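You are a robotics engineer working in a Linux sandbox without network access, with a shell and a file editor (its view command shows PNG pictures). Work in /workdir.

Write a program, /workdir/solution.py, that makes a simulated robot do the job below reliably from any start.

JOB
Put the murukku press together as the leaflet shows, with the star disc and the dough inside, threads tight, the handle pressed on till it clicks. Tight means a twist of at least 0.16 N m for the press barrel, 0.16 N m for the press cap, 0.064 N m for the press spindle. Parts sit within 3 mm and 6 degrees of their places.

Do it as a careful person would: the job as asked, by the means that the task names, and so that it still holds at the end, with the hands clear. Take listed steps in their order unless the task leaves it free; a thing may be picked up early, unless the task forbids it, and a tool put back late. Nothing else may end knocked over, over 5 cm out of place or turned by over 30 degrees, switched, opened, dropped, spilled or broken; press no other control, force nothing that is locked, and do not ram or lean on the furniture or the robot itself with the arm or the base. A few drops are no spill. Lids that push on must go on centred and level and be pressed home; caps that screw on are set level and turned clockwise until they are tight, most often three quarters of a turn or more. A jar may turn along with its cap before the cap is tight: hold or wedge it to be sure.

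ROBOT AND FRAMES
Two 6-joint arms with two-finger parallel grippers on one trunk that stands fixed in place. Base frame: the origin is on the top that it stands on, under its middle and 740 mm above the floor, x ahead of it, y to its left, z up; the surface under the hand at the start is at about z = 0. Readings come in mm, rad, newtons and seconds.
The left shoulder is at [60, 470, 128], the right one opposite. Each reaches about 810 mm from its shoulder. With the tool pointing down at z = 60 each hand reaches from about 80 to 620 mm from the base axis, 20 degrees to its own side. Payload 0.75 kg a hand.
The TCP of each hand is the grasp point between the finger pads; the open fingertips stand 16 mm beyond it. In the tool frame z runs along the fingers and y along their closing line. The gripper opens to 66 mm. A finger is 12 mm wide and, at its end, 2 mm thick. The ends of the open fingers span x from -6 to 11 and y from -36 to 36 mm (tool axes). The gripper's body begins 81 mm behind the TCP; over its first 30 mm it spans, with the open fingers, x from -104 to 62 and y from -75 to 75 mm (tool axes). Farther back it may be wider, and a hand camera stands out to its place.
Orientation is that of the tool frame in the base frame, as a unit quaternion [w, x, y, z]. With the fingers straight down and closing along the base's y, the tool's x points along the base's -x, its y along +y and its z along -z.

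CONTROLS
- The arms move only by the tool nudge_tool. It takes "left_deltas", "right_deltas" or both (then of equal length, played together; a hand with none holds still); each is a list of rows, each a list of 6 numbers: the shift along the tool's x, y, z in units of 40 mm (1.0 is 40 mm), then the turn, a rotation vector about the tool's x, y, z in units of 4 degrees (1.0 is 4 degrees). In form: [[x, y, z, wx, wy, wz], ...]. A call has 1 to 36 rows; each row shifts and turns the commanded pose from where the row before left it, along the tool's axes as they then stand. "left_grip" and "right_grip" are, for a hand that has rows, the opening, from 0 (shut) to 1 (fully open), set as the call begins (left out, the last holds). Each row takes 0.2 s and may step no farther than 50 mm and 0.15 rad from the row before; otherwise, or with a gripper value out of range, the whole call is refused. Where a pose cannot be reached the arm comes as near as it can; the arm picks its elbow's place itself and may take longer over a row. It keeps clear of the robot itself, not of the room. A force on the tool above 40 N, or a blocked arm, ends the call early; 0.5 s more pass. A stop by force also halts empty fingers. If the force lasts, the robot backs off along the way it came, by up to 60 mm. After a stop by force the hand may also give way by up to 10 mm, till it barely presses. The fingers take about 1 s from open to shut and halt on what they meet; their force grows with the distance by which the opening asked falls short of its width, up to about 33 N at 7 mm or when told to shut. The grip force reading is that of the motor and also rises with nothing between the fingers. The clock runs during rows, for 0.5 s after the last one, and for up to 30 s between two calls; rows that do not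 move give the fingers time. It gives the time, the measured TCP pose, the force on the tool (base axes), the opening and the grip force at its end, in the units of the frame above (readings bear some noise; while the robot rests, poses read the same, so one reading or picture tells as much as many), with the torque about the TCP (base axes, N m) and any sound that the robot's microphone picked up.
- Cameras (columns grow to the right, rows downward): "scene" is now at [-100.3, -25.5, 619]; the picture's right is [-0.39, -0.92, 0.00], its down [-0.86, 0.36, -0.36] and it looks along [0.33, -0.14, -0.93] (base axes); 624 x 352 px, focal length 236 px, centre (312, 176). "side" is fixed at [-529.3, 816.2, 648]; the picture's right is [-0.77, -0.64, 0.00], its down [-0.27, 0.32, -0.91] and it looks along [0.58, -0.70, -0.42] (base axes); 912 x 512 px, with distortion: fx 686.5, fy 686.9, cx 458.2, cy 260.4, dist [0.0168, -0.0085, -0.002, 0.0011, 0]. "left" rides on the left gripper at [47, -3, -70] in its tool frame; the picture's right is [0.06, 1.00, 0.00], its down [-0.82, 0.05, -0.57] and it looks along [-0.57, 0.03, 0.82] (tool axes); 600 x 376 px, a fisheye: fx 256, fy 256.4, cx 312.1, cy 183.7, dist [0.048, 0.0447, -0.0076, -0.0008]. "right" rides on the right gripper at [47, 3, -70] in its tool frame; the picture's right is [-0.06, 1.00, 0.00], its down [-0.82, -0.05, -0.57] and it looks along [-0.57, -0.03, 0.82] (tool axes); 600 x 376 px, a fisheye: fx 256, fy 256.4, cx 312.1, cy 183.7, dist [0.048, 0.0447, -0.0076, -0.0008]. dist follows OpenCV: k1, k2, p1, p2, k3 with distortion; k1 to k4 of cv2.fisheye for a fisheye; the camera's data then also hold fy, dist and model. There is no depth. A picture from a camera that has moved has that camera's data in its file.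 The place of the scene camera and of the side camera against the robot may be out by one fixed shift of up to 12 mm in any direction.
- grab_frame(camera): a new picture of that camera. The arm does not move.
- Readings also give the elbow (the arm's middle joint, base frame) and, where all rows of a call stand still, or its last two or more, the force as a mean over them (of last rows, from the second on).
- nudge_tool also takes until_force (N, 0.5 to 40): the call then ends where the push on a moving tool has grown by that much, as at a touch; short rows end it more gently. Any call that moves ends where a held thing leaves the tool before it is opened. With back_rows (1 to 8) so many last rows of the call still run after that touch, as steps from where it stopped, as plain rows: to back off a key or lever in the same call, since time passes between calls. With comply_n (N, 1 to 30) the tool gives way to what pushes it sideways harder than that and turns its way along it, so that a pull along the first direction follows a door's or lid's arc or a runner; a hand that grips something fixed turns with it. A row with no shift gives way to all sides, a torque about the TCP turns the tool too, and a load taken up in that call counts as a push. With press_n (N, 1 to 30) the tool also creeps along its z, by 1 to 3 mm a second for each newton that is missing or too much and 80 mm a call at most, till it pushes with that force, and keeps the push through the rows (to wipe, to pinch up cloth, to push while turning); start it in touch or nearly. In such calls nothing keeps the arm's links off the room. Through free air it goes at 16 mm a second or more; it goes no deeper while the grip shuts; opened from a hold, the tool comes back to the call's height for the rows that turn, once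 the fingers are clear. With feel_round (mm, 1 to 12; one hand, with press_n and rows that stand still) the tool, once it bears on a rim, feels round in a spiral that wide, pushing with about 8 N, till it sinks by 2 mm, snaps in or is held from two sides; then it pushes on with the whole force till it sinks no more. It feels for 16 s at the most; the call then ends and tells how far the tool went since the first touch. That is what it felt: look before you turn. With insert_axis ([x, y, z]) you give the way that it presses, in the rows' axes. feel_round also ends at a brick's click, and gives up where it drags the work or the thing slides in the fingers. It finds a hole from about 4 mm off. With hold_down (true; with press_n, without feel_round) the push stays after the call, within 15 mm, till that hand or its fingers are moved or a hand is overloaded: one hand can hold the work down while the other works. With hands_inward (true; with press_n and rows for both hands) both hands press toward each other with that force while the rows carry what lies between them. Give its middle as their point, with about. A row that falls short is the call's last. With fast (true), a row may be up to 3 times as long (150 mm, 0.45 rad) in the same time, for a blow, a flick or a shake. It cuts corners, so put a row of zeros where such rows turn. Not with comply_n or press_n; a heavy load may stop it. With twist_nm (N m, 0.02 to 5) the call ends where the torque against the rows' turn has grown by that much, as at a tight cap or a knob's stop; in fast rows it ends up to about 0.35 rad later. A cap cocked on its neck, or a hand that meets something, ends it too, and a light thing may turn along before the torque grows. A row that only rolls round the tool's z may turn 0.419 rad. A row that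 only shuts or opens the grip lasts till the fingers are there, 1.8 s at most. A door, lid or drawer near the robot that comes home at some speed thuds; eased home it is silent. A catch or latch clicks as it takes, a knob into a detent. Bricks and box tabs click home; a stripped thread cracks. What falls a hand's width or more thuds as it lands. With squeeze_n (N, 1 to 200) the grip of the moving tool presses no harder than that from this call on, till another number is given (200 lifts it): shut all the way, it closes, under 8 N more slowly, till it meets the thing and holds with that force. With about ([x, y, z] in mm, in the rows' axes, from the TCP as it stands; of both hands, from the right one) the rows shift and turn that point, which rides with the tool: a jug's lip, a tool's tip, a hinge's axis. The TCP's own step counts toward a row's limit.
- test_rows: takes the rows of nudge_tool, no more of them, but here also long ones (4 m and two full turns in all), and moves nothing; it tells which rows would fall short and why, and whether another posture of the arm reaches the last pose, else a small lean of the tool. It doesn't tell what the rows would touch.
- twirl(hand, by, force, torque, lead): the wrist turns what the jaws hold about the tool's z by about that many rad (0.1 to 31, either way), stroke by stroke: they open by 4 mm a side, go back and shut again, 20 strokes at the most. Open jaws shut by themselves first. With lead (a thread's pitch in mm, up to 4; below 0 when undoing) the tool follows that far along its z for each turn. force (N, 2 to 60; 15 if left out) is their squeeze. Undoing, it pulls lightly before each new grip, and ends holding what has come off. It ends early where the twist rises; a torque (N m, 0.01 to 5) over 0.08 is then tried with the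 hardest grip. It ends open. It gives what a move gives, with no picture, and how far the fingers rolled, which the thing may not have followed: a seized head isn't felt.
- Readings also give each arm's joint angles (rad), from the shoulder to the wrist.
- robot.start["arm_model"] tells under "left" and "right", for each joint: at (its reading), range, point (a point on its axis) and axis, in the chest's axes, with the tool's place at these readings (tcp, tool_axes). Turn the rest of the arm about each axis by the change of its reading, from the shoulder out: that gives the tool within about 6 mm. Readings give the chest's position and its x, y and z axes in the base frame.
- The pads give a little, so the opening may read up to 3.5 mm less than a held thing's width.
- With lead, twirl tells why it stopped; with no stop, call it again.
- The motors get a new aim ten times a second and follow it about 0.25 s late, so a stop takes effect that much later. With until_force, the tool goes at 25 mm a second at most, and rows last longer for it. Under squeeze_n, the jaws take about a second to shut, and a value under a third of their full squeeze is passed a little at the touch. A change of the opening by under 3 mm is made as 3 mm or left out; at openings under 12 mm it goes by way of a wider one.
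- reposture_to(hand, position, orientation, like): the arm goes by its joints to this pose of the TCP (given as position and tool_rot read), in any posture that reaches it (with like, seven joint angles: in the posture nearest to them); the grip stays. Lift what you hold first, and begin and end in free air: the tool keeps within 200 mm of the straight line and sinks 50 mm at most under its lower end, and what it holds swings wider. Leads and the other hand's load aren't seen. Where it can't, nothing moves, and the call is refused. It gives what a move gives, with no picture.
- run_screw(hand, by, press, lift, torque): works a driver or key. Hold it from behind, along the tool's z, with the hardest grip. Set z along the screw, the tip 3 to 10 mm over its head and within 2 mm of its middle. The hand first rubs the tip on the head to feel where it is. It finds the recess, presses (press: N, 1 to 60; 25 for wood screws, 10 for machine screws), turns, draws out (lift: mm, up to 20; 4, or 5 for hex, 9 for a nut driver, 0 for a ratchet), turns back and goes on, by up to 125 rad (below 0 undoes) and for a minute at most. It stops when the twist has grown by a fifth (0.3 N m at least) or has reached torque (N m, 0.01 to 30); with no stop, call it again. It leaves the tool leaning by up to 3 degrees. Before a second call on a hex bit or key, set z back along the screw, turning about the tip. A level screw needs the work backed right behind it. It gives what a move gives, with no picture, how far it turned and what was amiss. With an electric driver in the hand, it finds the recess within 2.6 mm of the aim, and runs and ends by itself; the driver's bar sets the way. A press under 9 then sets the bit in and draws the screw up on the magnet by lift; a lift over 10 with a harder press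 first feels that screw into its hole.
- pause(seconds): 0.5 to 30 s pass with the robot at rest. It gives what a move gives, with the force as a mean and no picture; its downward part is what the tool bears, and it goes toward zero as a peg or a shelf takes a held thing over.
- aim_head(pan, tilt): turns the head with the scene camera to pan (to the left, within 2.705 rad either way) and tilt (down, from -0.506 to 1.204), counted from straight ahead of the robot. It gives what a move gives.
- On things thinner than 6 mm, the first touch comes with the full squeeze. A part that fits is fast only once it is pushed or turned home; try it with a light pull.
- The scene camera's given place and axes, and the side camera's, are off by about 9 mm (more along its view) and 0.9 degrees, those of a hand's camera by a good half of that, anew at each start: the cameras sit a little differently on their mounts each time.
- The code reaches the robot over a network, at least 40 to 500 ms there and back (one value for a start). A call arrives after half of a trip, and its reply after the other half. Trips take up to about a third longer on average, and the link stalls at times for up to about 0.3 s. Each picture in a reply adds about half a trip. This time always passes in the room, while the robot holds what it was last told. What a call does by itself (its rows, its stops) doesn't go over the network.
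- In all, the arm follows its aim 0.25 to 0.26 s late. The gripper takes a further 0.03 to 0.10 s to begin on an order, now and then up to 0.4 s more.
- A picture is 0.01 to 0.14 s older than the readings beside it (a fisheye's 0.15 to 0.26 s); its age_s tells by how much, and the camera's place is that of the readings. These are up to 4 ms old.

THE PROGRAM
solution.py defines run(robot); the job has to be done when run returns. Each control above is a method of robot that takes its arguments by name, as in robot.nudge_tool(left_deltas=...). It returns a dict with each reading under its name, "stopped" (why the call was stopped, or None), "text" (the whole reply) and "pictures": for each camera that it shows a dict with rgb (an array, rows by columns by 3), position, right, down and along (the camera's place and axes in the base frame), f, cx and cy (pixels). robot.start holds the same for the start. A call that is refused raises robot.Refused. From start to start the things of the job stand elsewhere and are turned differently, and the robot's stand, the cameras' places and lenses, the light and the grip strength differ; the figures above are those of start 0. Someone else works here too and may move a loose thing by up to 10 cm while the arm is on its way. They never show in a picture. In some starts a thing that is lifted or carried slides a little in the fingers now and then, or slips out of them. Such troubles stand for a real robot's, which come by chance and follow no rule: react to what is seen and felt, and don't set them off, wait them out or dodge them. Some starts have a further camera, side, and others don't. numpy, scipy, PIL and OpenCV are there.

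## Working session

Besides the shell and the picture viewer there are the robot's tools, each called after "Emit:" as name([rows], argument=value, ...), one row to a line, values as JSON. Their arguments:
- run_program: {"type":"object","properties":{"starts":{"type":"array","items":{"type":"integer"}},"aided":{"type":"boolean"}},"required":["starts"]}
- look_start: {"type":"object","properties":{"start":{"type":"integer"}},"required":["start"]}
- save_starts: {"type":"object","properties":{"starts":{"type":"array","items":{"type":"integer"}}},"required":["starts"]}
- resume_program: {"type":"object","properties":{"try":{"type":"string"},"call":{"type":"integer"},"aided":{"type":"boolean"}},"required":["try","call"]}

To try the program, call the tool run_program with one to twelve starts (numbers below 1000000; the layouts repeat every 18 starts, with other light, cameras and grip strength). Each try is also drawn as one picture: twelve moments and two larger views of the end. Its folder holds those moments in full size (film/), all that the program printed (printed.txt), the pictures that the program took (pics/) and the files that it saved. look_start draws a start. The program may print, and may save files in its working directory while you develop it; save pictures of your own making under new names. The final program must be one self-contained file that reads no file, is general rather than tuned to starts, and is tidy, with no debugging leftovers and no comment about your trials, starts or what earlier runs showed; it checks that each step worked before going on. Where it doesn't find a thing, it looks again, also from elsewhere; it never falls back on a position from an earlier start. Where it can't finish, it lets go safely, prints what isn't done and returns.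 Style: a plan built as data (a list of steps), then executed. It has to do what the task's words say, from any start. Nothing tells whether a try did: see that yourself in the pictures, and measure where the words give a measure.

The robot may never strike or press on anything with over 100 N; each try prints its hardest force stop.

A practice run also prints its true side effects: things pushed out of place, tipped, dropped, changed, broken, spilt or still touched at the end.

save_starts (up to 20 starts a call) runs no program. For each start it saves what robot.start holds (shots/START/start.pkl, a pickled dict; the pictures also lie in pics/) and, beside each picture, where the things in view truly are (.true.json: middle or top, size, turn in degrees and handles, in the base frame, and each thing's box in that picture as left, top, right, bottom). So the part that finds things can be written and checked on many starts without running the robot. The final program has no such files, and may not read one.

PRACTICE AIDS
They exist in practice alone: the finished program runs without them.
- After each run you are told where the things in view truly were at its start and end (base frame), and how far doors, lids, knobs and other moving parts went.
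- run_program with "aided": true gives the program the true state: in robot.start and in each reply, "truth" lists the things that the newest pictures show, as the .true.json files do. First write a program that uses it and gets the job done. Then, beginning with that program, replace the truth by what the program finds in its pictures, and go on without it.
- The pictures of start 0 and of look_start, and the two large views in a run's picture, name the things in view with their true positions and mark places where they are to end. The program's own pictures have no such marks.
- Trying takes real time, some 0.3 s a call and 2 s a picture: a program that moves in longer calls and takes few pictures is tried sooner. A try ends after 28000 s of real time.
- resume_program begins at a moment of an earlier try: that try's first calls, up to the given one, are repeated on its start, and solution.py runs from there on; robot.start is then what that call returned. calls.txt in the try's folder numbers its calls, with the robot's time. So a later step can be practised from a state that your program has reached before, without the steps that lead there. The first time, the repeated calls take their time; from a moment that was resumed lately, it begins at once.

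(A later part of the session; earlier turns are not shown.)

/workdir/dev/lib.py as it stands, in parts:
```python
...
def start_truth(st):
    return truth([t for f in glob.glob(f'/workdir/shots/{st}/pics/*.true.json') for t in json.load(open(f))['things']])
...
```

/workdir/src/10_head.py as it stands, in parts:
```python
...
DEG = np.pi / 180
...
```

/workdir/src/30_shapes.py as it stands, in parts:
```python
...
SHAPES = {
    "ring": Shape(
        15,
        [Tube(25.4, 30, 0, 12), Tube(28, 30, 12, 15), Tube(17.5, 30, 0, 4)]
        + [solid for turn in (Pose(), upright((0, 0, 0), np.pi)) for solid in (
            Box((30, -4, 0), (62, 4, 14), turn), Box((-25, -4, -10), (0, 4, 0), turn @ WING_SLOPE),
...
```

View /workdir/start0/pics/000_scene.png

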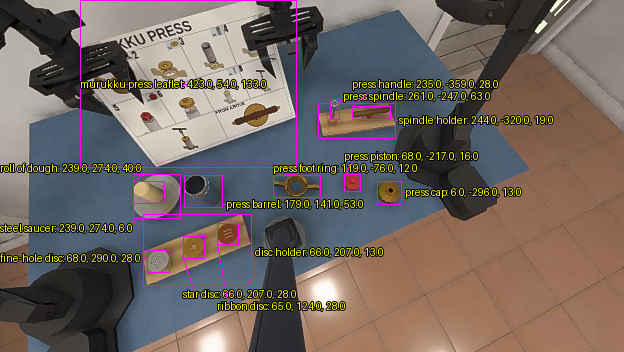

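View /workdir/start0/pics/000_side.png

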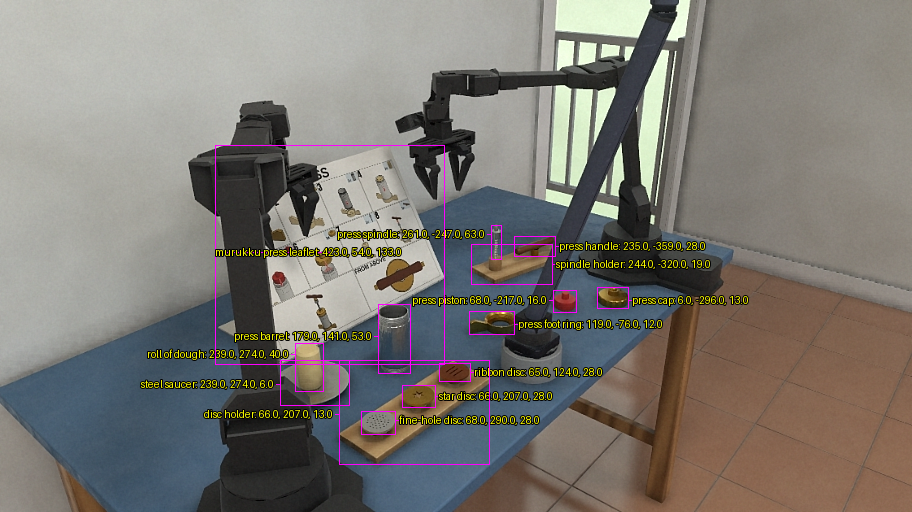

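```bash
cd /workdir && cat > dev/t_lay.py <<'E'
exec(open('/workdir/dev/lib.py').read())
for st in range(18):
    T=start_truth(st)
    print(st,' '.join(f"{n[:4]}{'H' if 'holder' in n else ''}({T[n].p[0]:.0f},{T[n].p[1]:.0f}{','+str(round(T[n].yaw/DEG)) if SHAPES[n].period else ''})" for n in ('ring','disc','barrel','dough','piston','cap','spindle','handle','disc holder','leaflet') if n in T))
E
python3 dev/t_lay.py; ls v pics | head -40; ls runs/015_start1 runs/015_start1/looks | head -80
```

```text
0 ring(119,-76,-119) disc(66,207) barr(179,141) doug(239,274) pist(68,-217) cap(6,-296) spin(261,-247) hand(235,-359,-103) discH(66,207,-91) leaf(341,54,0)
1 ring(113,-11,-106) disc(30,237) barr(223,17) doug(325,175) pist(40,-187) cap(67,-269) spin(159,-195) hand(183,-308,-78) discH(30,237,-95) leaf(334,-151,-6)
2 ring(133,-65,-95) disc(-15,236) barr(84,66) doug(285,163) pist(-72,-80) cap(63,-304) spin(206,-186) hand(189,-300,-98) discH(-15,236,-84) leaf(325,-169,8)
3 ring(128,-50,-119) disc(-23,195) barr(246,67) doug(250,226) pist(14,-170) cap(65,-296) spin(203,-189) hand(251,-293,-65) leaf(380,-58,-7)
4 ring(185,-57,-95) disc(34,225) barr(202,116) doug(221,305) pist(54,-99) cap(-37,-284) spin(248,-217) hand(192,-317,-119) discH(34,225,-70) leaf(366,66,9)
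5 ring(183,-13,-96) disc(-18,197) barr(221,130) doug(170,299) pist(76,-54) cap(8,-241) spin(214,-138) hand(216,-253,-89) leaf(353,-96,-15)
6 ring(104,12,-81) disc(20,223) barr(131,130) doug(177,268) pist(67,-160) cap(-29,-282) spin(203,-135) hand(207,-250,-88) discH(20,223,-85) leaf(284,99,-1)
7 ring(111,-32,-115) disc(-32,216) barr(80,126) doug(272,318) pist(-9,-157) cap(-4,-250) spin(123,-159) hand(108,-273,-98) leaf(222,-102,0)
8 ring(114,-23,-101) disc(22,217) barr(229,112) doug(225,286) pist(-17,-161) cap(-8,-288) spin(259,-150) hand(248,-265,-96) discH(22,217,-117) leaf(385,11,-12)
9 ring(176,-45,-98) disc(68,202) barr(213,99) doug(203,308) pist(-10,-218) cap(39,-300) spin(211,-174) hand(190,-287,-100) discH(68,202,-91) leaf(365,20,11)
10 ring(188,62,-105) disc(29,210) barr(209,195) doug(323,367) pist(98,-90) cap(-39,-184) spin(219,-72) hand(196,-185,-102)
11 ring(158,-60,-87) disc(30,230) barr(209,74) doug(281,225) pist(16,-155) cap(-8,-297) spin(206,-201) hand(179,-313,-103) discH(30,230,-91) leaf(345,-149,3)
12 ring(128,-19,-54) disc(7,208) barr(206,176) doug(167,305) pist(-74,-104) cap(-2,-304) spin(199,-159) hand(143,-259,-119) discH(7,208,-94) leaf(336,-35,-12)
13 ring(169,73,-102) disc(-21,226) barr(105,241) doug(246,301) pist(-24,-90) cap(-21,-201) spin(189,-138) hand(191,-253,-89) leaf(330,-56,-10)
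14 ring(143,78,-75) disc(29,229) barr(222,223) doug(231,350) pist(20,-100) cap(31,-232) spin(145,-99) hand(136,-214,-94) discH(29,229,-87) leaf(348,-57,-17)
15 ring(127,33,-99) disc(-8,238) barr(224,168) doug(225,325) pist(-32,-91) cap(116,-144) spin(244,-10) hand(257,-124,-83) leaf(353,105,2)
16 ring(172,-61,-102) disc(9,209) barr(216,133) doug(255,292) pist(-10,-133) cap(123,-190) spin(228,-214) hand(259,-325,-74) discH(9,209,-75) leaf(355,4,0)
17 ring(160,57,-97) disc(6,237) barr(161,212) doug(217,403) pist(127,-53) cap(43,-238) spin(238,-164) hand(200,-273,-109) leaf(376,158,-13)
pics:

v:
a.png
b.png
c.png
leaf.png
scenes0.png
scenes1.png
scenes2.png
sides.png
runs/015_start1:
calls.log
calls.pkl
calls.txt
film
film.png
looks
pics
printed.txt
solution.py
state_140.pkl
state_202.pkl
state_243.pkl

runs/015_start1/looks:
000_scene.jpg
000_scene.pkl
002_left.jpg
002_left.pkl
004_right.jpg
004_right.pkl
005_scene.jpg
005_scene.pkl
007_right.jpg
007_right.pkl
010_left.jpg
010_left.pkl
014_left.jpg
014_left.pkl
016_left.jpg
016_left.pkl
018_left.jpg
018_left.pkl
022_left.jpg
022_left.pkl
024_left.jpg
024_left.pkl
029_left.jpg
029_left.pkl
036_left.jpg
036_left.pkl
039_left.jpg
039_left.pkl
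044_left.jpg
044_left.pkl
048_left.jpg
048_left.pkl
050_left.jpg
050_left.pkl
054_left.jpg
054_left.pkl
058_left.jpg
058_left.pkl
060_left.jpg
060_left.pkl
062_left.jpg
062_left.pkl
066_left.jpg
066_left.pkl
076_left.jpg
076_left.pkl
085_left.jpg
085_left.pkl
087_left.jpg
087_left.pkl
093_right.jpg
093_right.pkl
097_left.jpg
097_left.pkl
098_right.jpg
098_right.pkl
108_left.jpg
108_left.pkl
109_right.jpg
109_right.pkl
120_left.jpg
120_left.pkl
121_right.jpg
121_right.pkl
138_right.jpg
```

```bash
cd /workdir && cat runs/015_start1/calls.log | cut -c1-230 | sed -n 1,140p
```

```text
   LOOK looks/000_scene d=[ 1.1 -0.5  2.5][ 0.1  0.3 -0. ] discH:1.00 ring:0.95[-1.1,15.2,-0.,] spinH:1.00 cap:0.77[,4.7,15.5,-0.,] barr:0.66[-2.1,18.2,-0.5] sauc:1.00 pist:0.95[,1.7,14.3,-0.5] disc:1.00[-6.8,11.8,-0.5] hand:1.00[
1 nudge_tool {'left_deltas': 20} t=7.8 position=[151.1, 270.4, 231.7] force=[-0.7, 0.3, 0.0] torque=[0.0, 0.01, 0.03] width=66.0 gripper_force=0.1 
2 grab_frame {'camera': 'left'} t=None  
   LOOK looks/002_left d=[-2.7  3.3 -3.6][-0.9 -0.7 -1.1] barr:0.73[,4.6,11.4,-0.4] spinH:1.00 disc:1.00[,0.8,6.5,-0.6] sauc:1.00 discH:0.91 ring:0.97[,4.9,8.8,-0.,] MISS ['spindle', 'handle']
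3 nudge_tool {'right_deltas': 20} t=13.0 position=[148.9, -269.6, 231.9] force=[0.2, 0.6, -0.4] torque=[0.03, 0.01, -0.02] width=66.0 gripper_force=0.0 
4 grab_frame {'camera': 'right'} t=None  
   LOOK looks/004_right d=[ 7.1  7.4 -1. ][-0.5 -2.5  0.9] cap:0.83[,6.5,3.3,-0.,] barr:0.80[,2.8,5.7,-0.4] spinH:0.99 hand:0.94[,6.3,5.5,-0.,] pist:0.93[,4.5,2.6,-0.5] ring:0.89[2.9,3.5,0.,] spin:0.80[,5.1,4.3,-0.8] doug:0.98[0.1
5 grab_frame {'camera': 'scene'} t=None  
   LOOK looks/005_scene d=[ 0.5 -0.6  0.6][ 0.1  0.  -0. ] discH:1.00 ring:0.96[3.1,3.5,0.,] cap:0.70[,6.6,3.2,-0.,] barr:0.68[,3.1,5.7,-0.4] spinH:1.00 pist:0.87[,4.7,2.6,-0.5] sauc:1.00 disc:1.00[-0.2,2.,-0.6] doug:0.91[0.6,6.1,
6 nudge_tool {'right_deltas': 12} t=16.9 position=[164.7, -137.2, 192.1] force=[0.9, -1.4, -1.3] torque=[0.05, -0.02, -0.01] width=66.0 gripper_force=0.0 
7 grab_frame {'camera': 'right'} t=None  
   LOOK looks/007_right d=[-3.4  0.3  0.9][-0.  -0.  -0.2] barr:0.62[,2.1,5.1,-0.4] ring:0.90[2.1,3.4,0.1] discH:0.81 pist:0.91[,3.3,2.8,-0.6] disc:0.93[-0.6,1.9,-0.6] doug:0.94[0.4,5.2,0.,] spin:0.79[,3.8,4.,-0.8] spinH:1.00 sauc
8 nudge_tool {'right_deltas': 12} t=20.4 position=[145.3, -277.0, 231.1] force=[0.4, -0.2, 0.4] torque=[0.03, -0.01, 0.04] width=66.0 gripper_force=0.1 
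9 nudge_tool {'left_deltas': 12} t=23.4 position=[175.0, 131.0, 192.3] force=[0.6, 0.0, 0.8] torque=[-0.03, 0.04, 0.01] width=66.0 gripper_force=0.0 
10 grab_frame {'camera': 'left'} t=None  
   LOOK looks/010_left d=[ 5.   0.6 -1.5][-0.  -0.1 -0.2] ring:0.89[3.9,2.5,0.2] spinH:0.88 barr:0.52[,4.1,3.8,-0.4] cap:0.76[,5.4,2.4,-0.1] doug:0.84[,3.4,3.8,-0.,] pist:0.98[,4.2,2.1,-0.6] spin:0.80[,4.9,2.8,-1.2] discH:1.00 sau
11 nudge_tool {'left_deltas': 1, 'left_grip': 1.0, 'squeeze_n': 200} t=24.8 position=[175.0, 131.0, 192.3] force=[0.8, -0.7, -0.8] torque=[-0.01, 0.02, 0.03] width=66.0 gripper_force=0.0 
12 nudge_tool {'left_deltas': 2} t=25.8 position=[175.0, 131.0, 192.3] force=[0.9, -1.0, -0.5] torque=[-0.03, 0.01, 0.05] width=66.0 gripper_force=0.1 
13 nudge_tool {'left_deltas': 15} t=29.4 position=[37.2, 240.5, 84.8] force=[-0.3, 0.1, 0.3] torque=[-0.01, 0.0, 0.01] width=66.0 gripper_force=0.1 
14 grab_frame {'camera': 'left'} t=None  
   LOOK looks/014_left d=[-1.1  0.4 -0.8][0.2 0.1 0.2] disc:0.95[,1.2,2.,-0.6] discH:0.86 cap:0.80[,5.2,2.,-0.1] ring:1.00[3.5,2.,0.2] spinH:1.00 pist:0.96[,3.9,1.6,-0.6] MISS []
15 nudge_tool {'left_deltas': 8} t=32.0 position=[36.9, 241.7, 61.4] force=[-0.2, 0.4, -0.6] torque=[0.01, 0.03, -0.01] width=66.0 gripper_force=0.1 
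16 grab_frame {'camera': 'left'} t=None  
   LOOK looks/016_left d=[-0.1 -0.  -0.4][-0.  -0.   0.1] disc:0.95[,1.1,2.1,-0.6] discH:0.80 ring:0.99[3.4,1.9,0.1] spinH:1.00 pist:0.93[,3.8,1.6,-0.6] MISS []
17 nudge_tool {'left_deltas': 9} t=34.7 position=[36.3, 242.2, 39.2] force=[0.7, 0.8, -0.3] torque=[-0.03, 0.03, -0.01] width=66.0 gripper_force=0.1 
18 grab_frame {'camera': 'left'} t=None  
   LOOK looks/018_left d=[-0.   0.1 -0.2][-0.1 -0.1 -0. ] disc:0.90[,1.,,2.3,-0.6] discH:0.76 ring:0.97[3.3,1.9,0.1] MISS []
19 nudge_tool {'left_deltas': 1, 'left_grip': 0.0, 'squeeze_n': 15} t=37.0 position=[36.3, 242.4, 39.5] force=[-1.1, 0.2, 0.1] torque=[-0.03, -0.01, 0.04] width=47.3 gripper_force=13.2 
20 nudge_tool {'left_deltas': 2} t=38.0 position=[36.3, 242.4, 39.5] force=[-0.3, 1.4, 0.4] torque=[-0.02, -0.01, 0.03] width=47.3 gripper_force=12.3 
21 nudge_tool {'left_deltas': 8} t=40.2 position=[36.6, 240.9, 56.7] force=[0.0, 0.2, -1.3] torque=[-0.08, 0.01, -0.03] width=47.3 gripper_force=12.8 
22 grab_frame {'camera': 'left'} t=None  
   LOOK looks/022_left d=[-0.3  0.2 -0.1][ 0. -0. -0.] disc:0.88[,1.6,2.7,-0.4] discH:0.75 MISS []
>>> fetch disc  est[215.5 147.2  43.1] t0.4 own[-0.5 -0.1  9.8] | disc@22 [30, 235] yaw-95 z43 t0 ring@22 [113, -11] yaw-106 z0 t0
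23 nudge_tool {'left_deltas': 25} t=46.2 position=[137.0, -23.0, 62.5] force=[0.8, -2.2, -1.3] torque=[0.02, -0.04, 0.0] width=47.3 gripper_force=12.2 
24 grab_frame {'camera': 'left'} t=None  
   LOOK looks/024_left d=[ 1.9  0.5 -1.9][-0.  -0.1 -0.1] ring:0.97[2.4,0.9,0.1] disc:0.91[,3.1,2.5,-1.8] MISS []
25 nudge_tool {'left_deltas': 8} t=48.7 position=[117.0, -8.0, 53.7] force=[-0.1, 0.3, -0.7] torque=[0.0, 0.0, -0.02] width=46.9 gripper_force=12.4 
26 nudge_tool {'left_deltas': 5} t=50.3 position=[118.8, -5.8, 54.1] force=[-0.4, 2.0, -0.8] torque=[0.02, -0.03, -0.02] width=46.9 gripper_force=12.8 
27 nudge_tool {'left_deltas': 5} t=51.9 position=[118.9, -6.4, 54.2] force=[-0.3, 1.2, -0.4] torque=[-0.05, 0.0, -0.01] width=46.9 gripper_force=12.4 
28 nudge_tool {'left_deltas': 5} t=53.5 position=[117.3, -6.8, 54.6] force=[-0.8, 1.0, -0.5] torque=[0.0, -0.02, 0.05] width=46.9 gripper_force=12.1 
29 grab_frame {'camera': 'left'} t=None  
   LOOK looks/029_left d=[ 0.5 -0.6 -0.1][-0.2  0.  -0.1] disc:0.80[,2.6,2.,-1.4] ring:0.74[2.4,1.3,0.2] MISS []
30 nudge_tool {'left_deltas': 8} t=56.0 position=[116.1, -4.9, 40.7] force=[0.2, 0.5, -0.9] torque=[-0.01, 0.05, 0.01] width=46.9 gripper_force=12.0 
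31 nudge_tool {'left_deltas': 5} t=57.6 position=[118.2, -5.3, 43.0] force=[-0.4, 0.8, -1.2] torque=[0.04, 0.03, 0.0] width=46.9 gripper_force=12.9 
32 nudge_tool {'left_deltas': 5} t=59.2 position=[118.1, -5.3, 43.1] force=[-0.5, 0.2, -1.4] torque=[-0.01, -0.03, -0.05] width=46.9 gripper_force=13.1 
33 nudge_tool {'left_deltas': 5} t=60.7 position=[118.1, -5.3, 43.0] force=[0.5, 0.5, -2.3] torque=[-0.04, -0.02, -0.05] width=46.9 gripper_force=13.0 
34 nudge_tool {'left_deltas': 5} t=62.3 position=[118.1, -5.5, 43.1] force=[0.5, -1.2, -0.5] torque=[0.03, 0.0, -0.02] width=46.9 gripper_force=12.9 
35 nudge_tool {'left_deltas': 5} t=63.9 position=[116.6, -5.8, 43.1] force=[-0.3, -0.1, -1.1] torque=[0.05, -0.03, 0.0] width=46.9 gripper_force=12.6 
36 grab_frame {'camera': 'left'} t=None  
   LOOK looks/036_left d=[0.1 0.2 0. ][-0.1  0.1 -0. ] disc:0.92[,2.7,1.1,-0.7] ring:0.72[2.5,1.2,0.2] MISS []
>>> bring disc  est[-0.2  0.7 26.7] t0.1 own[-0.5 -0.2  9.7] | disc@36 [112, -11] yaw-35 z28 t0 ring@36 [113, -11] yaw-106 z0 t0
37 nudge_tool {'left_deltas': 2} t=65.2 position=[116.4, -4.7, 38.4] force=[-0.3, 1.9, 0.6] torque=[-0.01, -0.01, -0.03] width=46.9 gripper_force=12.2 
38 nudge_tool {'left_deltas': 3} t=66.4 position=[117.1, -4.9, 39.1] force=[-0.2, 0.5, -0.2] torque=[0.07, 0.01, 0.01] width=46.9 gripper_force=13.2 
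39 grab_frame {'camera': 'left'} t=None  
   LOOK looks/039_left d=[0.3 0.4 0. ][-0.1  0.1 -0. ] disc:0.95[,2.2,2.3,-0.7] ring:0.64[2.6,1.,0.1] MISS []
40 nudge_tool {'left_deltas': 1, 'left_grip': 0.86, 'squeeze_n': 200} t=67.6 position=[117.2, -5.4, 39.1] force=[-0.2, -0.3, 0.3] torque=[0.05, 0.01, -0.01] width=57.1 gripper_force=0.1 
41 nudge_tool {'left_deltas': 2} t=68.7 position=[117.2, -5.4, 39.1] force=[-1.0, -1.0, -0.6] torque=[0.02, 0.03, -0.02] width=57.1 gripper_force=0.0 
42 nudge_tool {'left_deltas': 8} t=70.9 position=[117.5, -8.0, 65.9] force=[0.6, -1.0, 0.3] torque=[-0.06, -0.02, 0.01] width=57.1 gripper_force=0.0 
43 nudge_tool {'left_deltas': 9} t=73.3 position=[140.4, -32.9, 65.9] force=[0.0, -0.8, 0.0] torque=[0.03, 0.02, 0.04] width=57.1 gripper_force=0.1 
44 grab_frame {'camera': 'left'} t=None  
   LOOK looks/044_left d=[ 1.1  0.1 -0.2][-0.  -0.1  0.1] disc:1.00[,3.7,2.1,-0.4] ring:0.97[3.9,1.5,0.2] spinH:1.00 MISS []
>>> put_in disc  est[0.5 0.3 4. ] t1.5 own[0.5 0.3 4. ] | disc@44 [113, -11] yaw-33 z4 t0 ring@44 [113, -11] yaw-106 z0 t0
45 nudge_tool {'left_deltas': 1, 'left_grip': 1.0, 'squeeze_n': 200} t=74.7 position=[140.5, -33.3, 65.9] force=[1.3, -2.7, 0.0] torque=[0.0, -0.01, 0.01] width=66.0 gripper_force=0.1 
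46 nudge_tool {'left_deltas': 2} t=75.7 position=[140.5, -33.3, 65.9] force=[0.2, -2.3, 0.1] torque=[0.02, -0.01, 0.01] width=66.0 gripper_force=0.1 
47 nudge_tool {'left_deltas': 16} t=79.6 position=[226.9, 23.6, 149.6] force=[1.2, -0.1, 0.3] torque=[0.0, 0.0, 0.03] width=66.0 gripper_force=0.1 
48 grab_frame {'camera': 'left'} t=None  
   LOOK looks/048_left d=[-0.6  0.   1.7][-0.  -0.2 -0.1] barr:0.62[,4.2,3.1,-0.6] ring:0.72[3.9,1.7,0.2] sauc:1.00 doug:0.97[,3.8,2.8,-0.1] MISS []
49 nudge_tool {'left_deltas': 8} t=82.2 position=[226.0, 23.4, 121.8] force=[-1.0, 2.5, -1.2] torque=[-0.02, -0.07, 0.04] width=66.0 gripper_force=0.1 
50 grab_frame {'camera': 'left'} t=None  
   LOOK looks/050_left d=[-0.2 -0.1  0.6][-0.  -0.1  0. ] barr:0.54[,3.9,2.9,-0.7] ring:0.70[3.7,1.6,0.2] sauc:1.00 MISS []
51 nudge_tool {'left_deltas': 9} t=84.8 position=[229.5, 23.6, 99.7] force=[0.8, -0.9, 0.6] torque=[0.0, 0.03, 0.01] width=66.0 gripper_force=0.1 
52 nudge_tool {'left_deltas': 5} t=86.4 position=[227.3, 24.5, 99.9] force=[-0.9, -0.1, -1.3] torque=[0.0, -0.03, -0.03] width=66.0 gripper_force=0.0 
53 nudge_tool {'left_deltas': 5} t=88.0 position=[227.5, 23.0, 99.7] force=[1.5, -1.6, -0.4] torque=[0.03, 0.01, 0.02] width=66.0 gripper_force=0.1 
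54 grab_frame {'camera': 'left'} t=None  
   LOOK looks/054_left d=[-0.   0.1  0.1][-0.  -0.1  0. ] barr:0.53[,4.,,3.,-0.7] ring:0.72[3.7,1.6,0.3] sauc:1.00 MISS []
55 nudge_tool {'left_deltas': 1, 'left_grip': 0.0, 'squeeze_n': 200} t=90.0 position=[227.2, 23.4, 99.7] force=[1.2, -2.0, 3.6] torque=[0.19, -0.13, 0.05] width=48.6 gripper_force=32.3 
56 nudge_tool {'left_deltas': 2} t=91.0 position=[227.2, 23.4, 99.7] force=[1.0, -2.3, 3.9] torque=[0.21, -0.19, 0.02] width=48.6 gripper_force=32.8 
57 nudge_tool {'left_deltas': 7} t=93.0 position=[226.3, 24.2, 112.1] force=[-0.2, -0.1, -2.8] torque=[-0.01, 0.0, 0.0] width=48.6 gripper_force=32.9 
58 grab_frame {'camera': 'left'} t=None  
   LOOK looks/058_left d=[-0.2 -0.2 -0.1][-0. -0.  0.] ring:0.72[3.6,1.6,0.3] barr:0.60[,3.8,2.9,-1.,] sauc:1.00 MISS []
>>> fetch barrel  est[ 57.9 -96.9  11.3] t0.5 own[-0.5  0.8 96.4] | barr@58 [222, 18] yaw-96 z12 t1 ring@58 [113, -11] yaw-106 z0 t0
59 nudge_tool {'left_deltas': 13} t=96.6 position=[125.9, -28.2, 134.5] force=[0.0, 1.3, -3.6] torque=[0.0, -0.02, 0.05] width=48.6 gripper_force=33.0 
60 grab_frame {'camera': 'left'} t=None  
   LOOK looks/060_left d=[-0.1 -0.6 -0.2][ 0.1 -0.1  0. ] barr:0.72[4.4,2.9,0.6] spin:0.88[,5.,,2.3,-1.3] ring:0.69[4.1,1.9,0.3] spinH:0.98 MISS []
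61 nudge_tool {'left_deltas': 8} t=99.2 position=[118.4, -4.9, 125.2] force=[-0.2, -2.1, -2.7] torque=[0.02, 0.0, -0.06] width=48.6 gripper_force=32.6 
62 grab_frame {'camera': 'left'} t=None  
   LOOK looks/062_left d=[-0.   0.1 -0.3][ 0.2 -0.  -0. ] barr:0.82[,3.7,2.9,-0.,] spinH:1.00 spin:0.80[,5.1,2.5,-1.5] ring:0.78[4.3,1.4,0.3] cap:0.87[,5.4,2.1,-0.1] MISS []
63 nudge_tool {'left_deltas': 6} t=101.3 position=[118.4, -3.8, 117.0] force=[-0.4, 1.0, -2.4] torque=[0.0, 0.03, -0.03] width=48.6 gripper_force=33.0 
64 nudge_tool {'left_deltas': 6} t=103.1 position=[119.5, -5.0, 119.0] force=[0.2, 0.7, -2.3] torque=[-0.03, 0.02, 0.0] width=48.6 gripper_force=32.4 
65 nudge_tool {'left_deltas': 5} t=104.7 position=[119.5, -5.6, 118.7] force=[0.0, 0.7, -1.8] torque=[0.04, 0.0, 0.0] width=48.6 gripper_force=33.1 
66 grab_frame {'camera': 'left'} t=None  
   LOOK looks/066_left d=[ 0.1  0.  -0.1][-0.1 -0.   0. ] barr:0.79[4.1,2.5,0.4] spinH:0.96 spin:0.83[,5.1,2.5,-1.7] ring:0.79[4.4,1.1,0.3] cap:0.97[,5.4,2.1,-0.1] MISS []
67 nudge_tool {'left_deltas': 5} t=106.6 position=[119.5, -6.0, 118.7] force=[1.0, -1.4, -2.5] torque=[0.03, -0.04, 0.0] width=48.6 gripper_force=33.4 
68 nudge_tool {'left_deltas': 5} t=108.2 position=[119.7, -6.9, 118.9] force=[0.8, -3.1, -1.6] torque=[0.03, -0.04, 0.0] width=48.6 gripper_force=33.0 
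69 nudge_tool {'left_deltas': 5} t=109.8 position=[118.5, -6.4, 118.9] force=[-0.4, 0.5, -3.1] torque=[0.0, -0.02, 0.0] width=48.6 gripper_force=32.9 
70 nudge_tool {'left_deltas': 5} t=111.4 position=[119.8, -5.5, 118.9] force=[0.1, 0.5, -3.4] torque=[-0.03, -0.02, 0.01] width=48.6 gripper_force=32.5 
71 nudge_tool {'left_deltas': 5} t=113.0 position=[118.1, -5.9, 118.9] force=[0.2, 1.1, -2.5] torque=[0.04, -0.03, 0.01] width=48.6 gripper_force=32.7 
72 nudge_tool {'left_deltas': 5} t=114.6 position=[119.5, -5.5, 118.9] force=[-0.1, 1.3, -2.6] torque=[0.01, -0.01, -0.01] width=48.6 gripper_force=32.8 
>>> bring barrel  est[ 0.7 -0.5 17.8] t0.1 own[-0.5  0.9 95.1] | barr@72 [114, -12] yaw-110 z18 t0 ring@72 [113, -11] yaw-106 z0 t0
73 nudge_tool {'left_deltas': 4} t=116.0 position=[119.0, -6.8, 113.0] force=[0.2, 0.2, -0.8] torque=[-0.09, 0.0, 0.0] width=48.6 gripper_force=33.3 
74 nudge_tool {'left_deltas': 3} t=117.2 position=[119.0, -6.9, 112.6] force=[-0.7, 2.9, 2.5] torque=[-0.04, 0.06, -0.05] width=48.6 gripper_force=32.9 
75 nudge_tool {'left_deltas': 3} t=118.4 position=[119.1, -7.1, 112.5] force=[-1.0, 3.6, 2.6] torque=[0.04, -0.06, 0.01] width=48.6 gripper_force=32.3 
76 grab_frame {'camera': 'left'} t=None  
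   LOOK looks/076_left d=[0.1 0.4 0. ][ 0. -0. -0.] barr:0.78[3.7,3.7,0.2] spinH:1.00 spin:0.82[,5.2,2.5,-1.8] ring:0.73[4.4,2.8,0.3] cap:0.90[,5.4,2.1,-0.1] MISS []
>>> set_on barrel  est[ 0.1 -0.4 11.3] t0.1 own[-0.5  0.8 95.1] | barr@76 [114, -14] yaw-110 z11 t0 ring@76 [113, -13] yaw-105 z0 t0
77 nudge_tool {'left_deltas': 3} t=119.9 position=[119.2, -7.1, 112.5] force=[-0.9, 1.0, -2.2] torque=[-0.13, -0.05, -0.01] width=48.6 gripper_force=32.7 
78 nudge_tool {'left_deltas': 1, 'left_grip': 0.88, 'squeeze_n': 200} t=121.0 position=[119.3, -7.3, 112.8] force=[0.0, 0.2, -1.1] torque=[-0.04, 0.01, 0.0] width=58.8 gripper_force=0.1 
79 nudge_tool {'left_deltas': 2} t=122.0 position=[119.3, -7.1, 113.2] force=[-0.2, 0.9, -1.5] torque=[-0.02, 0.02, 0.0] width=58.8 gripper_force=0.1 
80 nudge_tool {'left_deltas': 9} t=124.4 position=[120.1, -9.1, 151.1] force=[1.3, -3.2, 0.8] torque=[0.0, 0.0, -0.03] width=58.8 gripper_force=0.1 
81 nudge_tool {'left_deltas': 21} t=129.2 position=[151.0, 274.0, 234.4] force=[0.2, 0.1, 0.1] torque=[-0.04, 0.02, 0.04] width=58.8 gripper_force=0.1 
82 nudge_tool {'left_deltas': 1, 'left_grip': 0.0, 'squeeze_n': 10} t=133.8 position=[151.2, 273.8, 234.3] force=[1.4, -1.1, 1.0] torque=[0.03, 0.0, -0.01] width=0.7 gripper_force=0.0 
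83 nudge_tool {'left_deltas': 2} t=134.8 position=[151.2, 273.8, 234.3] force=[0.5, -0.9, 2.4] torque=[-0.01, -0.01, -0.01] width=0.7 gripper_force=0.1 
84 nudge_tool {'left_deltas': 21} t=139.7 position=[165.8, 62.3, 67.2] force=[0.1, -1.5, 1.1] torque=[0.05, 0.0, 0.0] width=0.7 gripper_force=0.0 
85 grab_frame {'camera': 'left'} t=None  
   LOOK looks/085_left d=[ 0.8 -0.7  1. ][-0.5  0.  -0.1] ring:0.82[2.8,2.,0.3] barr:0.70[,3.,,1.9,-0.4] MISS []
86 nudge_tool {'left_deltas': 9} t=142.3 position=[153.1, 49.9, 41.7] force=[-0.8, 0.9, -0.7] torque=[0.0, -0.06, 0.0] width=0.7 gripper_force=0.0 
87 grab_frame {'camera': 'left'} t=None  
   LOOK looks/087_left d=[ 0.1 -0.1 -0.2][ 0. -0.  0.] ring:0.84[2.8,2.2,0.3] MISS []
88 nudge_tool {'left_deltas': 10} t=145.2 position=[146.9, 38.9, 28.1] force=[-0.5, 1.5, 0.9] torque=[0.05, -0.06, 0.03] width=0.7 gripper_force=0.0 
89 nudge_tool {'left_deltas': 5} t=147.0 position=[147.7, 39.4, 23.8] force=[0.1, 0.8, -1.1] torque=[-0.03, 0.03, 0.01] width=0.7 gripper_force=0.0 
90 nudge_tool {'left_deltas': 5} t=148.6 position=[147.4, 39.6, 23.9] force=[-0.4, 1.4, -1.4] torque=[-0.06, -0.04, -0.01] width=0.7 gripper_force=0.1 
>>> wedge    | ring@90 [113, -13] yaw-105 z0 t0
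91 nudge_tool {'right_deltas': 36} t=156.5 position=[114.1, -17.5, 153.4] force=[-0.7, -3.8, -1.1] torque=[-0.04, 0.02, -0.05] width=66.0 gripper_force=0.1 
92 nudge_tool {'right_deltas': 3} t=157.7 position=[114.4, -15.6, 153.1] force=[0.0, 3.1, 0.3] torque=[-0.05, 0.03, -0.04] width=66.0 gripper_force=0.2 
93 grab_frame {'camera': 'right'} t=None  
   LOOK looks/093_right d=[-1.1 -0.6  0.4][-0.2 -0.1  0. ] barr:0.78[,3.1,1.8,-0.6] pist:0.98[,3.6,1.5,-0.6] ring:0.97[2.9,1.9,0.3] discH:0.94 MISS []
94 nudge_tool {'right_deltas': 10} t=160.7 position=[113.0, -16.0, 117.6] force=[-0.2, 1.0, 0.5] torque=[-0.02, 0.0, 0.04] width=66.0 gripper_force=0.1 
95 nudge_tool {'right_deltas': 5} t=162.2 position=[112.8, -18.1, 114.4] force=[0.3, 0.0, -0.1] torque=[-0.04, -0.01, 0.03] width=66.0 gripper_force=0.0 
96 nudge_tool {'right_deltas': 10} t=164.8 position=[112.8, -17.5, 114.5] force=[-0.1, 0.8, -0.6] torque=[-0.02, 0.0, -0.03] width=66.0 gripper_force=0.0 
97 grab_frame {'camera': 'left'} t=None  
   LOOK looks/097_left d=[-0.1 -0.2 -0.2][ 0.1 -0.   0. ] ring:0.84[3.2,2.1,0.3] MISS []
98 grab_frame {'camera': 'right'} t=None  
   LOOK looks/098_right d=[ 0.  -0.2  0.4][0.2 0.1 0. ] barr:0.72[,3.,,1.6,-1.7] cap:0.84[,4.5,1.8,-0.1] pist:0.98[,3.4,1.6,-0.7] ring:0.88[2.8,1.8,0.4] spinH:1.00 MISS []
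99 nudge_tool {'right_deltas': 1, 'right_grip': 0.0, 'squeeze_n': 200} t=167.1 position=[112.6, -17.4, 114.5] force=[0.0, 2.1, -0.7] torque=[-0.04, -0.06, -0.02] width=49.6 gripper_force=32.5 
100 nudge_tool {'right_deltas': 2} t=168.1 position=[112.6, -17.4, 114.5] force=[-0.2, 1.6, 0.1] torque=[-0.07, -0.03, -0.03] width=49.6 gripper_force=33.2 
>>> wind_back barrel  est[-0.2 -0.1  9.4] t0.2 own[-0.2 -0.1  9.4] | barr@100 [113, -13] yaw-110 z11 t0 ring@100 [113, -13] yaw-105 z0 t0
101 nudge_tool {'right_deltas': 3} t=169.3 position=[112.3, -17.3, 114.3] force=[-0.7, 0.1, 4.5] torque=[-0.13, 0.05, -0.02] width=49.6 gripper_force=32.8 
102 nudge_tool {'right_deltas': 34, 'twist_nm': 0.12} t=178.3 position=[113.5, -18.2, 112.5] force=[0.5, -0.1, 2.4] torque=[-0.21, 0.06, 0.08] width=49.3 gripper_force=32.3 
103 nudge_tool {'right_deltas': 3} t=179.5 position=[113.5, -18.7, 112.4] force=[-0.2, -0.2, -0.6] torque=[0.03, 0.01, -0.01] width=49.3 gripper_force=33.1 
104 nudge_tool {'right_deltas': 1, 'right_grip': 0.88, 'squeeze_n': 200} t=180.5 position=[114.9, -18.1, 112.4] force=[-0.1, 0.8, -0.1] torque=[-0.04, 0.06, 0.04] width=58.5 gripper_force=0.1 
```

View /workdir/v/leaf.png

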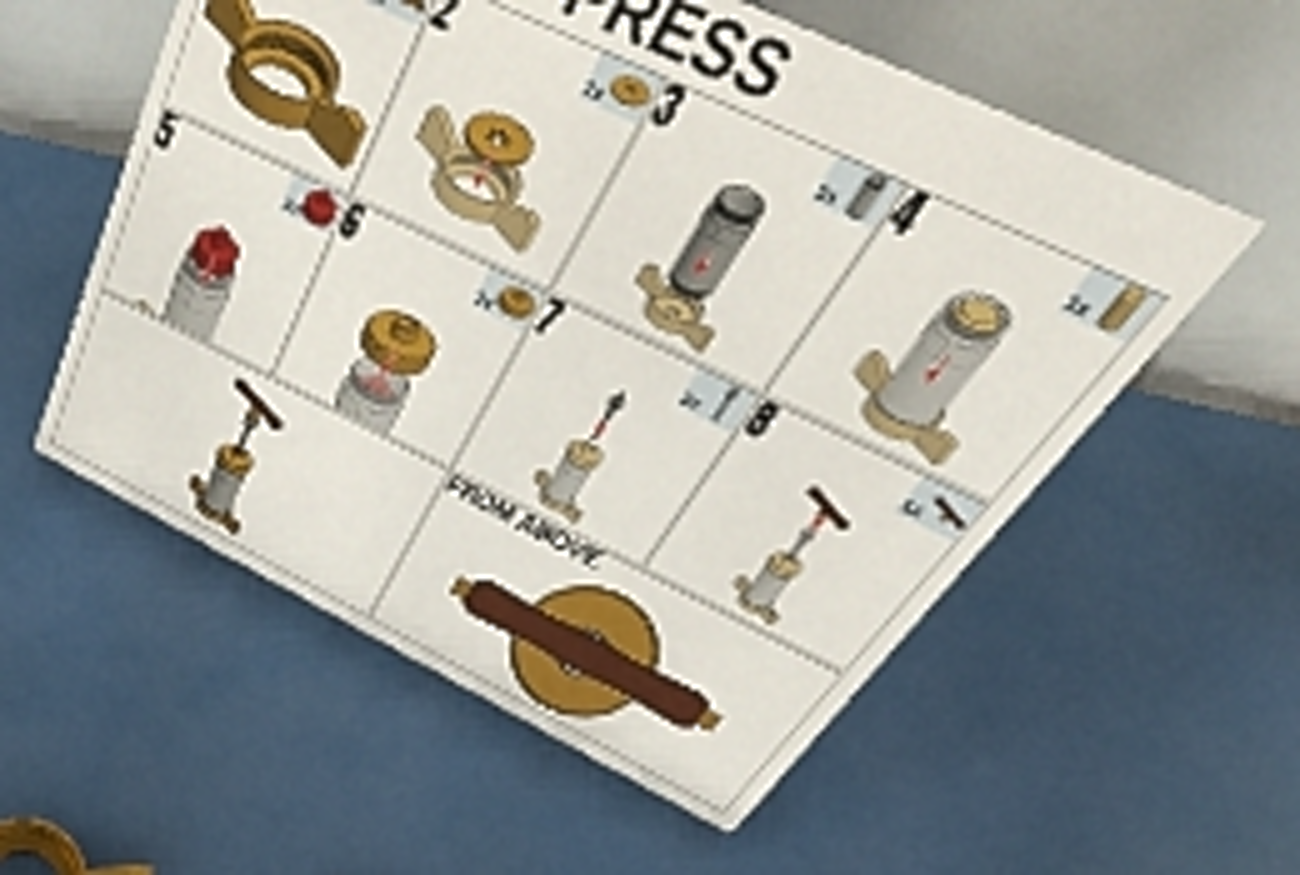

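```bash
cd /workdir && cat runs/015_start1/calls.log | cut -c1-200 | sed -n 141,400p | grep -v grab_frame | awk '{print}' | cut -c1-190 | grep -E "LOOK|>>>|twist|grip'" | head -120
```

```text
   LOOK looks/108_left d=[-0.  -0.2 -0.2][ 0.  0. -0.] ring:0.82[3.,2.7,0.4] MISS []
   LOOK looks/109_right d=[ 0.   0.2 -0.2][-0.   0.1  0. ] barr:0.63[,3.,,2.4,-1.7] cap:0.82[,4.6,1.8,-0.1] pist:1.00[,3.4,1.6,-0.7] ring:0.87[2.8,2.4,0.4] spinH:1.00 MISS []
111 nudge_tool {'right_deltas': 1, 'right_grip': 0.0, 'squeeze_n': 200} t=200.2 position=[113.0, -19.6, 112.3] force=[0.7, 0.1, -0.8] torque=[-0.07, -0.06, -0.02] width=49.3 gripper_force=32
>>> wind_back barrel  est[-0.  -0.   7.4] t0.2 own[-0.  -0.   7.4] | barr@112 [114, -15] yaw-41 z10 t0 ring@112 [114, -15] yaw-107 z0 t0
114 nudge_tool {'right_deltas': 34, 'twist_nm': 0.12} t=211.1 position=[112.5, -20.0, 111.1] force=[-0.9, -1.5, 1.9] torque=[0.26, -0.07, 0.07] width=49.3 gripper_force=32.5 
116 nudge_tool {'right_deltas': 1, 'right_grip': 0.88, 'squeeze_n': 200} t=213.5 position=[112.3, -21.6, 111.3] force=[-1.1, -0.3, -1.3] torque=[0.02, -0.03, 0.0] width=58.5 gripper_force=0.
   LOOK looks/120_left d=[-0.  -0.2 -0.1][0. 0. 0.] ring:0.80[3.2,1.9,0.4] MISS []
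   LOOK looks/121_right d=[ 0.3  0.2 -0.2][-0.   0.1  0.1] barr:0.63[,3.4,1.8,-2.8] cap:0.79[,4.6,1.8,-0.1] pist:0.98[,3.4,1.6,-0.7] ring:0.80[3.1,1.7,0.4] spinH:1.00 MISS []
128 nudge_tool {'right_deltas': 1, 'right_grip': 0.0, 'squeeze_n': 200} t=241.5 position=[110.1, -21.2, 112.4] force=[0.5, -0.2, 0.6] torque=[-0.09, -0.03, 0.01] width=49.3 gripper_force=32.
>>> wind_back barrel  est[-0.  -0.1  5.3] t0.2 own[-0.  -0.1  5.3] | barr@129 [112, -16] yaw28 z8 t0 ring@129 [112, -16] yaw-110 z0 t0
131 nudge_tool {'right_deltas': 35, 'twist_nm': 0.12} t=249.3 position=[109.4, -19.7, 111.7] force=[-1.2, 0.8, -0.7] torque=[-0.05, 0.06, -0.03] width=49.3 gripper_force=33.0 stopped in row 
133 nudge_tool {'right_deltas': 20, 'twist_nm': 0.25} t=255.2 position=[106.2, -18.6, 111.0] force=[-0.4, 0.0, 0.6] torque=[-0.07, -0.03, -0.03] width=48.6 gripper_force=30.4 stopped in row 
135 nudge_tool {'right_deltas': 1, 'right_grip': 0.88, 'squeeze_n': 200} t=257.4 position=[106.6, -17.4, 111.0] force=[-0.2, 2.9, 0.4] torque=[-0.07, 0.03, -0.03] width=58.8 gripper_force=0.
>>> screw barrel 12.794619733120488 est[-0.   0.   4.5] t0.2 own[0.  0.  4.5] | barr@136 [107, -15] yaw-115 z7 t0 ring@136 [107, -15] yaw-115 z0 t0
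   LOOK looks/138_right d=[0.8 0.1 0.3][-0.1  0.  -0. ] barr:0.79[,4.4,2.6,-2.8] discH:0.66 ring:0.85[4.2,2.6,0.4] MISS []
>>> CHECKPOINT barrel tight /workdir/runs/015_start1
141 nudge_tool {'left_deltas': 1, 'left_grip': 0.97, 'squeeze_n': 200} t=270.0 position=[173.8, 61.8, 59.0] force=[-0.3, 1.3, -0.9] torque=[0.0, 0.04, 0.04] width=64.3 gripper_force=0.0 
   LOOK looks/144_left d=[-0.  -0.1  2.1][-0.1 -0.1  0. ] doug:0.64[,3.1,2.7,-0.2] sauc:1.00 MISS []
   LOOK looks/146_left d=[-0.2  0.4  0.8][-0. -0. -0.] doug:0.67[,3.3,2.6,-0.3] sauc:1.00 MISS []
   LOOK looks/149_left d=[0.1 0.  0.6][-0. -0. -0.] doug:0.73[,3.3,2.5,-0.5] sauc:1.00 MISS []
150 nudge_tool {'left_deltas': 1, 'left_grip': 0.0, 'squeeze_n': 4} t=286.4 position=[327.6, 178.5, 78.2] force=[0.5, -0.2, 0.1] torque=[-0.02, -0.02, 0.0] width=34.3 gripper_force=8.9 
   LOOK looks/153_left d=[ 0.   0.1 -0.1][ 0. -0.  0.] sauc:1.00 MISS ['dough']
>>> fetch dough  est[ 262.6 -119.    25.8] t0.1 own[ 1.   0.  72.2] | doug@153 [325, 175] yaw-81 z26 t0 ring@153 [107, -15] yaw-115 z0 t0
   LOOK looks/155_left d=[-0.6 -0.3  0.1][ 0.1  0.  -0.1] doug:0.35[,4.1,0.3,-2.3] cap:0.64[,4.5,1.7,-0.1] barr:0.73[,4.2,2.4,-2.8] spin:0.84[,4.4,2.1,-1.7] ring:0.53[3.8,2.5,0.5] spinH:1.00
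   LOOK looks/158_left d=[-0.2 -0.1 -0.1][ 0.1 -0.  -0. ] doug:0.44[,4.6,1.1,-2.4] cap:0.72[,4.5,1.7,-0.1] spin:0.82[,4.4,2.1,-1.7] spinH:1.00 barr:0.41[,3.9,2.4,-3.,] ring:0.74[3.6,2.4,0.5]
   LOOK looks/162_left d=[-0.2 -0.1  0.1][-0.1  0.   0. ] doug:0.45[,4.2,0.1,-1.9] cap:0.69[,4.5,1.8,-0.1] spinH:1.00 spin:0.87[,4.4,2.2,-1.7] barr:0.58[,4.,,2.1,-2.9] ring:0.85[3.6,2.1,0.5]
>>> bring dough  est[ -0.2  -0.4 114.6] t0.2 own[-1.2 -0.6 73.8] | doug@162 [107, -13] yaw-111 z116 t2 ring@162 [107, -15] yaw-115 z0 t0
   LOOK looks/165_left d=[ 0.3 -0.4 -0.7][0.1 0.  0. ] spinH:1.00 cap:0.80[,4.5,1.8,-0.1] spin:0.88[,4.3,2.2,-1.8] doug:0.46[,3.9,-0.,-2.3] ring:0.79[3.5,0.2,0.5] barr:0.69[,3.8,0.3,-2.9] MI
166 nudge_tool {'left_deltas': 1, 'left_grip': 0.7, 'squeeze_n': 200} t=312.0 position=[112.8, -5.0, 134.4] force=[0.2, -2.4, 0.7] torque=[0.02, -0.03, 0.01] width=45.9 gripper_force=0.1 
   LOOK looks/170_left d=[-0.3 -0.  -0.7][-0.  0. -0.] spinH:1.00 cap:0.75[,4.5,1.8,-0.1] barr:0.89[,4.2,2.4,-2.8] spin:0.83[,4.3,2.2,-1.8] hand:0.91[,3.9,2.7,-0.,] ring:0.88[3.8,2.3,0.5] MI
>>> put_in dough  est[0. 0. 7.] t0.2 own[0. 0. 7.] | doug@170 [110, -14] yaw-106 z7 t0 ring@170 [107, -14] yaw-115 z0 t0
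172 nudge_tool {'right_deltas': 1, 'right_grip': 0.61, 'squeeze_n': 200} t=325.6 position=[141.5, -272.2, 228.4] force=[-0.8, 0.5, 0.7] torque=[-0.01, -0.06, -0.08] width=39.8 gripper_force=
   LOOK looks/175_right d=[-0.1 -1.4 -0.5][ 0.   0.2 -0.2] pist:0.84[,2.7,1.3,-0.7] spinH:1.00 ring:0.88[3.5,2.1,0.5] discH:0.99 MISS []
   LOOK looks/178_right d=[-0.2  0.4 -0.1][0.1 0.  0.1] pist:0.86[,2.9,1.1,-0.7] ring:0.94[3.6,2.,0.5] spinH:1.00 MISS []
   LOOK looks/182_right d=[-0.   0.2 -0.2][-0.  0.  0.] pist:0.70[,2.9,1.4,-0.7] ring:0.92[3.6,1.9,0.5] MISS []
183 nudge_tool {'right_deltas': 1, 'right_grip': 0.0, 'squeeze_n': 25} t=341.9 position=[38.6, -191.1, 36.8] force=[-0.8, 1.1, 0.9] torque=[0.03, 0.09, 0.04] width=12.6 gripper_force=22.5 
   LOOK looks/186_right d=[0.  0.  0.1][-0.  0. -0.] pist:0.88[,2.5,1.4,-0.2] MISS []
>>> fetch piston  est[-186.8  -12.    14.3] t0.3 own[ 0.6 -0.1 35.9] | pist@186 [40, -188] yaw-78 z16 t0 ring@186 [107, -14] yaw-115 z0 t0
   LOOK looks/188_right d=[ 0.3 -0.  -1.2][0.1 0.  0. ] pist:0.77[,1.9,1.8,-0.8] barr:0.96[,3.5,2.3,-2.7] ring:0.46[3.2,2.2,0.5] MISS []
   LOOK looks/191_right d=[ 0.1  0.1 -0.6][-0.1  0.1  0. ] pist:0.81[,2.4,1.5,-1.2] ring:0.89[3.2,2.2,0.5] barr:0.80[,3.5,2.3,-2.6] MISS []
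   LOOK looks/194_right d=[ 0.1  0.  -0.3][-0.1  0.1  0. ] pist:0.82[,2.9,1.3,-1.9] barr:0.78[,3.5,2.4,-2.6] ring:0.92[3.2,2.2,0.5] MISS []
>>> bring piston  est[  0.1  -0.6 114.1] t0.6 own[ 0.8  0.  44.2] | pist@194 [108, -13] yaw-89 z116 t0 ring@194 [107, -14] yaw-115 z0 t0
   LOOK looks/197_right d=[-0.  -0.   0.9][-0.1  0.1  0. ] barr:0.72[,3.6,2.4,-2.8] pist:0.62[,2.1,1.7,-0.2] ring:0.99[3.2,2.2,0.5] MISS []
198 nudge_tool {'right_deltas': 1, 'right_grip': 0.33, 'squeeze_n': 200} t=363.4 position=[106.0, -17.3, 127.1] force=[0.2, 0.1, -0.7] torque=[-0.07, -0.01, 0.01] width=22.4 gripper_force=0.
   LOOK looks/202_right d=[0.1 0.  0.6][ 0. -0.  0.] pist:0.82[,2.9,2.,-0.3] barr:0.82[,2.8,1.6,-2.8] MISS []
>>> put_in piston  est[-0.2  0.8 76.7] t1.2 own[-0.2  0.8 76.7] | pist@202 [106, -14] yaw-90 z77 t0 ring@202 [107, -14] yaw-115 z0 t0
>>> CHECKPOINT piston in /workdir/runs/015_start1
203 nudge_tool {'left_deltas': 1, 'left_grip': 0.0, 'squeeze_n': 10} t=373.7 position=[146.9, 276.1, 231.2] force=[0.6, 1.0, 0.2] torque=[0.0, -0.02, -0.02] width=0.0 gripper_force=2.7 
   LOOK looks/206_left d=[-0.3 -0.8 -0.2][-0. -0.  0.] barr:0.78[,3.2,2.4,-2.3] ring:0.79[2.9,2.2,0.5] MISS []
   LOOK looks/214_left d=[0.3 0.1 0.2][-0.  -0.1 -0. ] ring:0.75[2.7,2.1,0.5] MISS []
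>>> wedge    | ring@216 [107, -14] yaw-115 z0 t0
217 nudge_tool {'right_deltas': 1, 'right_grip': 1.0, 'squeeze_n': 200} t=398.8 position=[113.3, 18.7, 183.1] force=[-0.2, 0.1, 0.4] torque=[0.01, 0.04, 0.01] width=66.0 gripper_force=0.0 
   LOOK looks/220_right d=[-0.  -0.3 -0.3][0.  0.1 0.1] cap:0.75[,4.3,1.2,-0.1] ring:0.89[3.3,1.8,0.5] hand:0.78[,4.2,2.2,-0.2] spinH:0.97 MISS []
   LOOK looks/223_right d=[ 0.1 -0.2 -0.3][ 0.1  0.1 -0. ] cap:0.68[,4.3,0.9,-0.1] ring:0.94[3.3,1.8,0.5] spinH:0.97 MISS []
   LOOK looks/226_right d=[-0.   0.1 -0.2][-0.  0. -0.] cap:0.65[,4.4,1.,-0.1] MISS []
227 nudge_tool {'right_deltas': 1, 'right_grip': 0.0, 'squeeze_n': 200} t=415.3 position=[66.2, -273.7, 18.7] force=[-0.5, 0.8, -1.1] torque=[0.0, 0.0, -0.04] width=58.5 gripper_force=32.5 
   LOOK looks/230_right d=[-0.  -0.4 -0. ][0.1 0.  0. ] cap:0.66[3.5,0.5,0.1] ring:0.97[3.4,1.7,0.4] spinH:0.96 MISS []
>>> fetch cap  est[-251.5  -74.1   13.2] t0.6 own[ 0.2 -0.1 17. ] | cap@230 [68, -272] yaw-88 z13 t0 ring@230 [107, -14] yaw-115 z0 t0
   LOOK looks/232_right d=[ 0.4  0.  -0.9][-0.  -0.  -0.1] cap:0.66[3.6,1.,0.6] discH:0.39 barr:0.90[,4.6,2.2,-2.1] MISS ['ring']
   LOOK looks/234_right d=[0.3 0.2 0.1][-0.   0.1 -0. ] cap:0.65[4.3,1.3,0.2] discH:0.62 ring:0.95[4.5,2.5,0.4] MISS []
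   LOOK looks/239_right d=[-0.1  0.1 -0.1][0.  0.1 0. ] cap:0.68[3.4,1.6,0.7] discH:0.60 ring:0.94[4.1,2.6,0.5] MISS []
>>> bring cap  est[ -0.3   0.  116.2] t0.6 own[ 0.7 -0.1 17.1] | cap@239 [108, -13] yaw-85 z115 t1 ring@239 [107, -14] yaw-115 z0 t0
   LOOK looks/243_right d=[ 0.2 -0.3  0.1][-0.  0.  0.] cap:0.64[4.,0.6,0.8] discH:0.61 ring:0.78[4.,0.9,0.5] MISS []
>>> set_on cap  est[ -0.5   0.1 106.3] t0.1 own[ 0.7 -0.1 17.2] | cap@243 [107, -12] yaw-83 z106 t0 ring@243 [107, -12] yaw-115 z0 t0
>>> p=[110.8 -11.1 123.9] roll=-0.12 F=[0.9, -3.0, 5.3] Tz=0.0 w=57.8
>>> CHECKPOINT cap set /workdir/runs/015_start1
```

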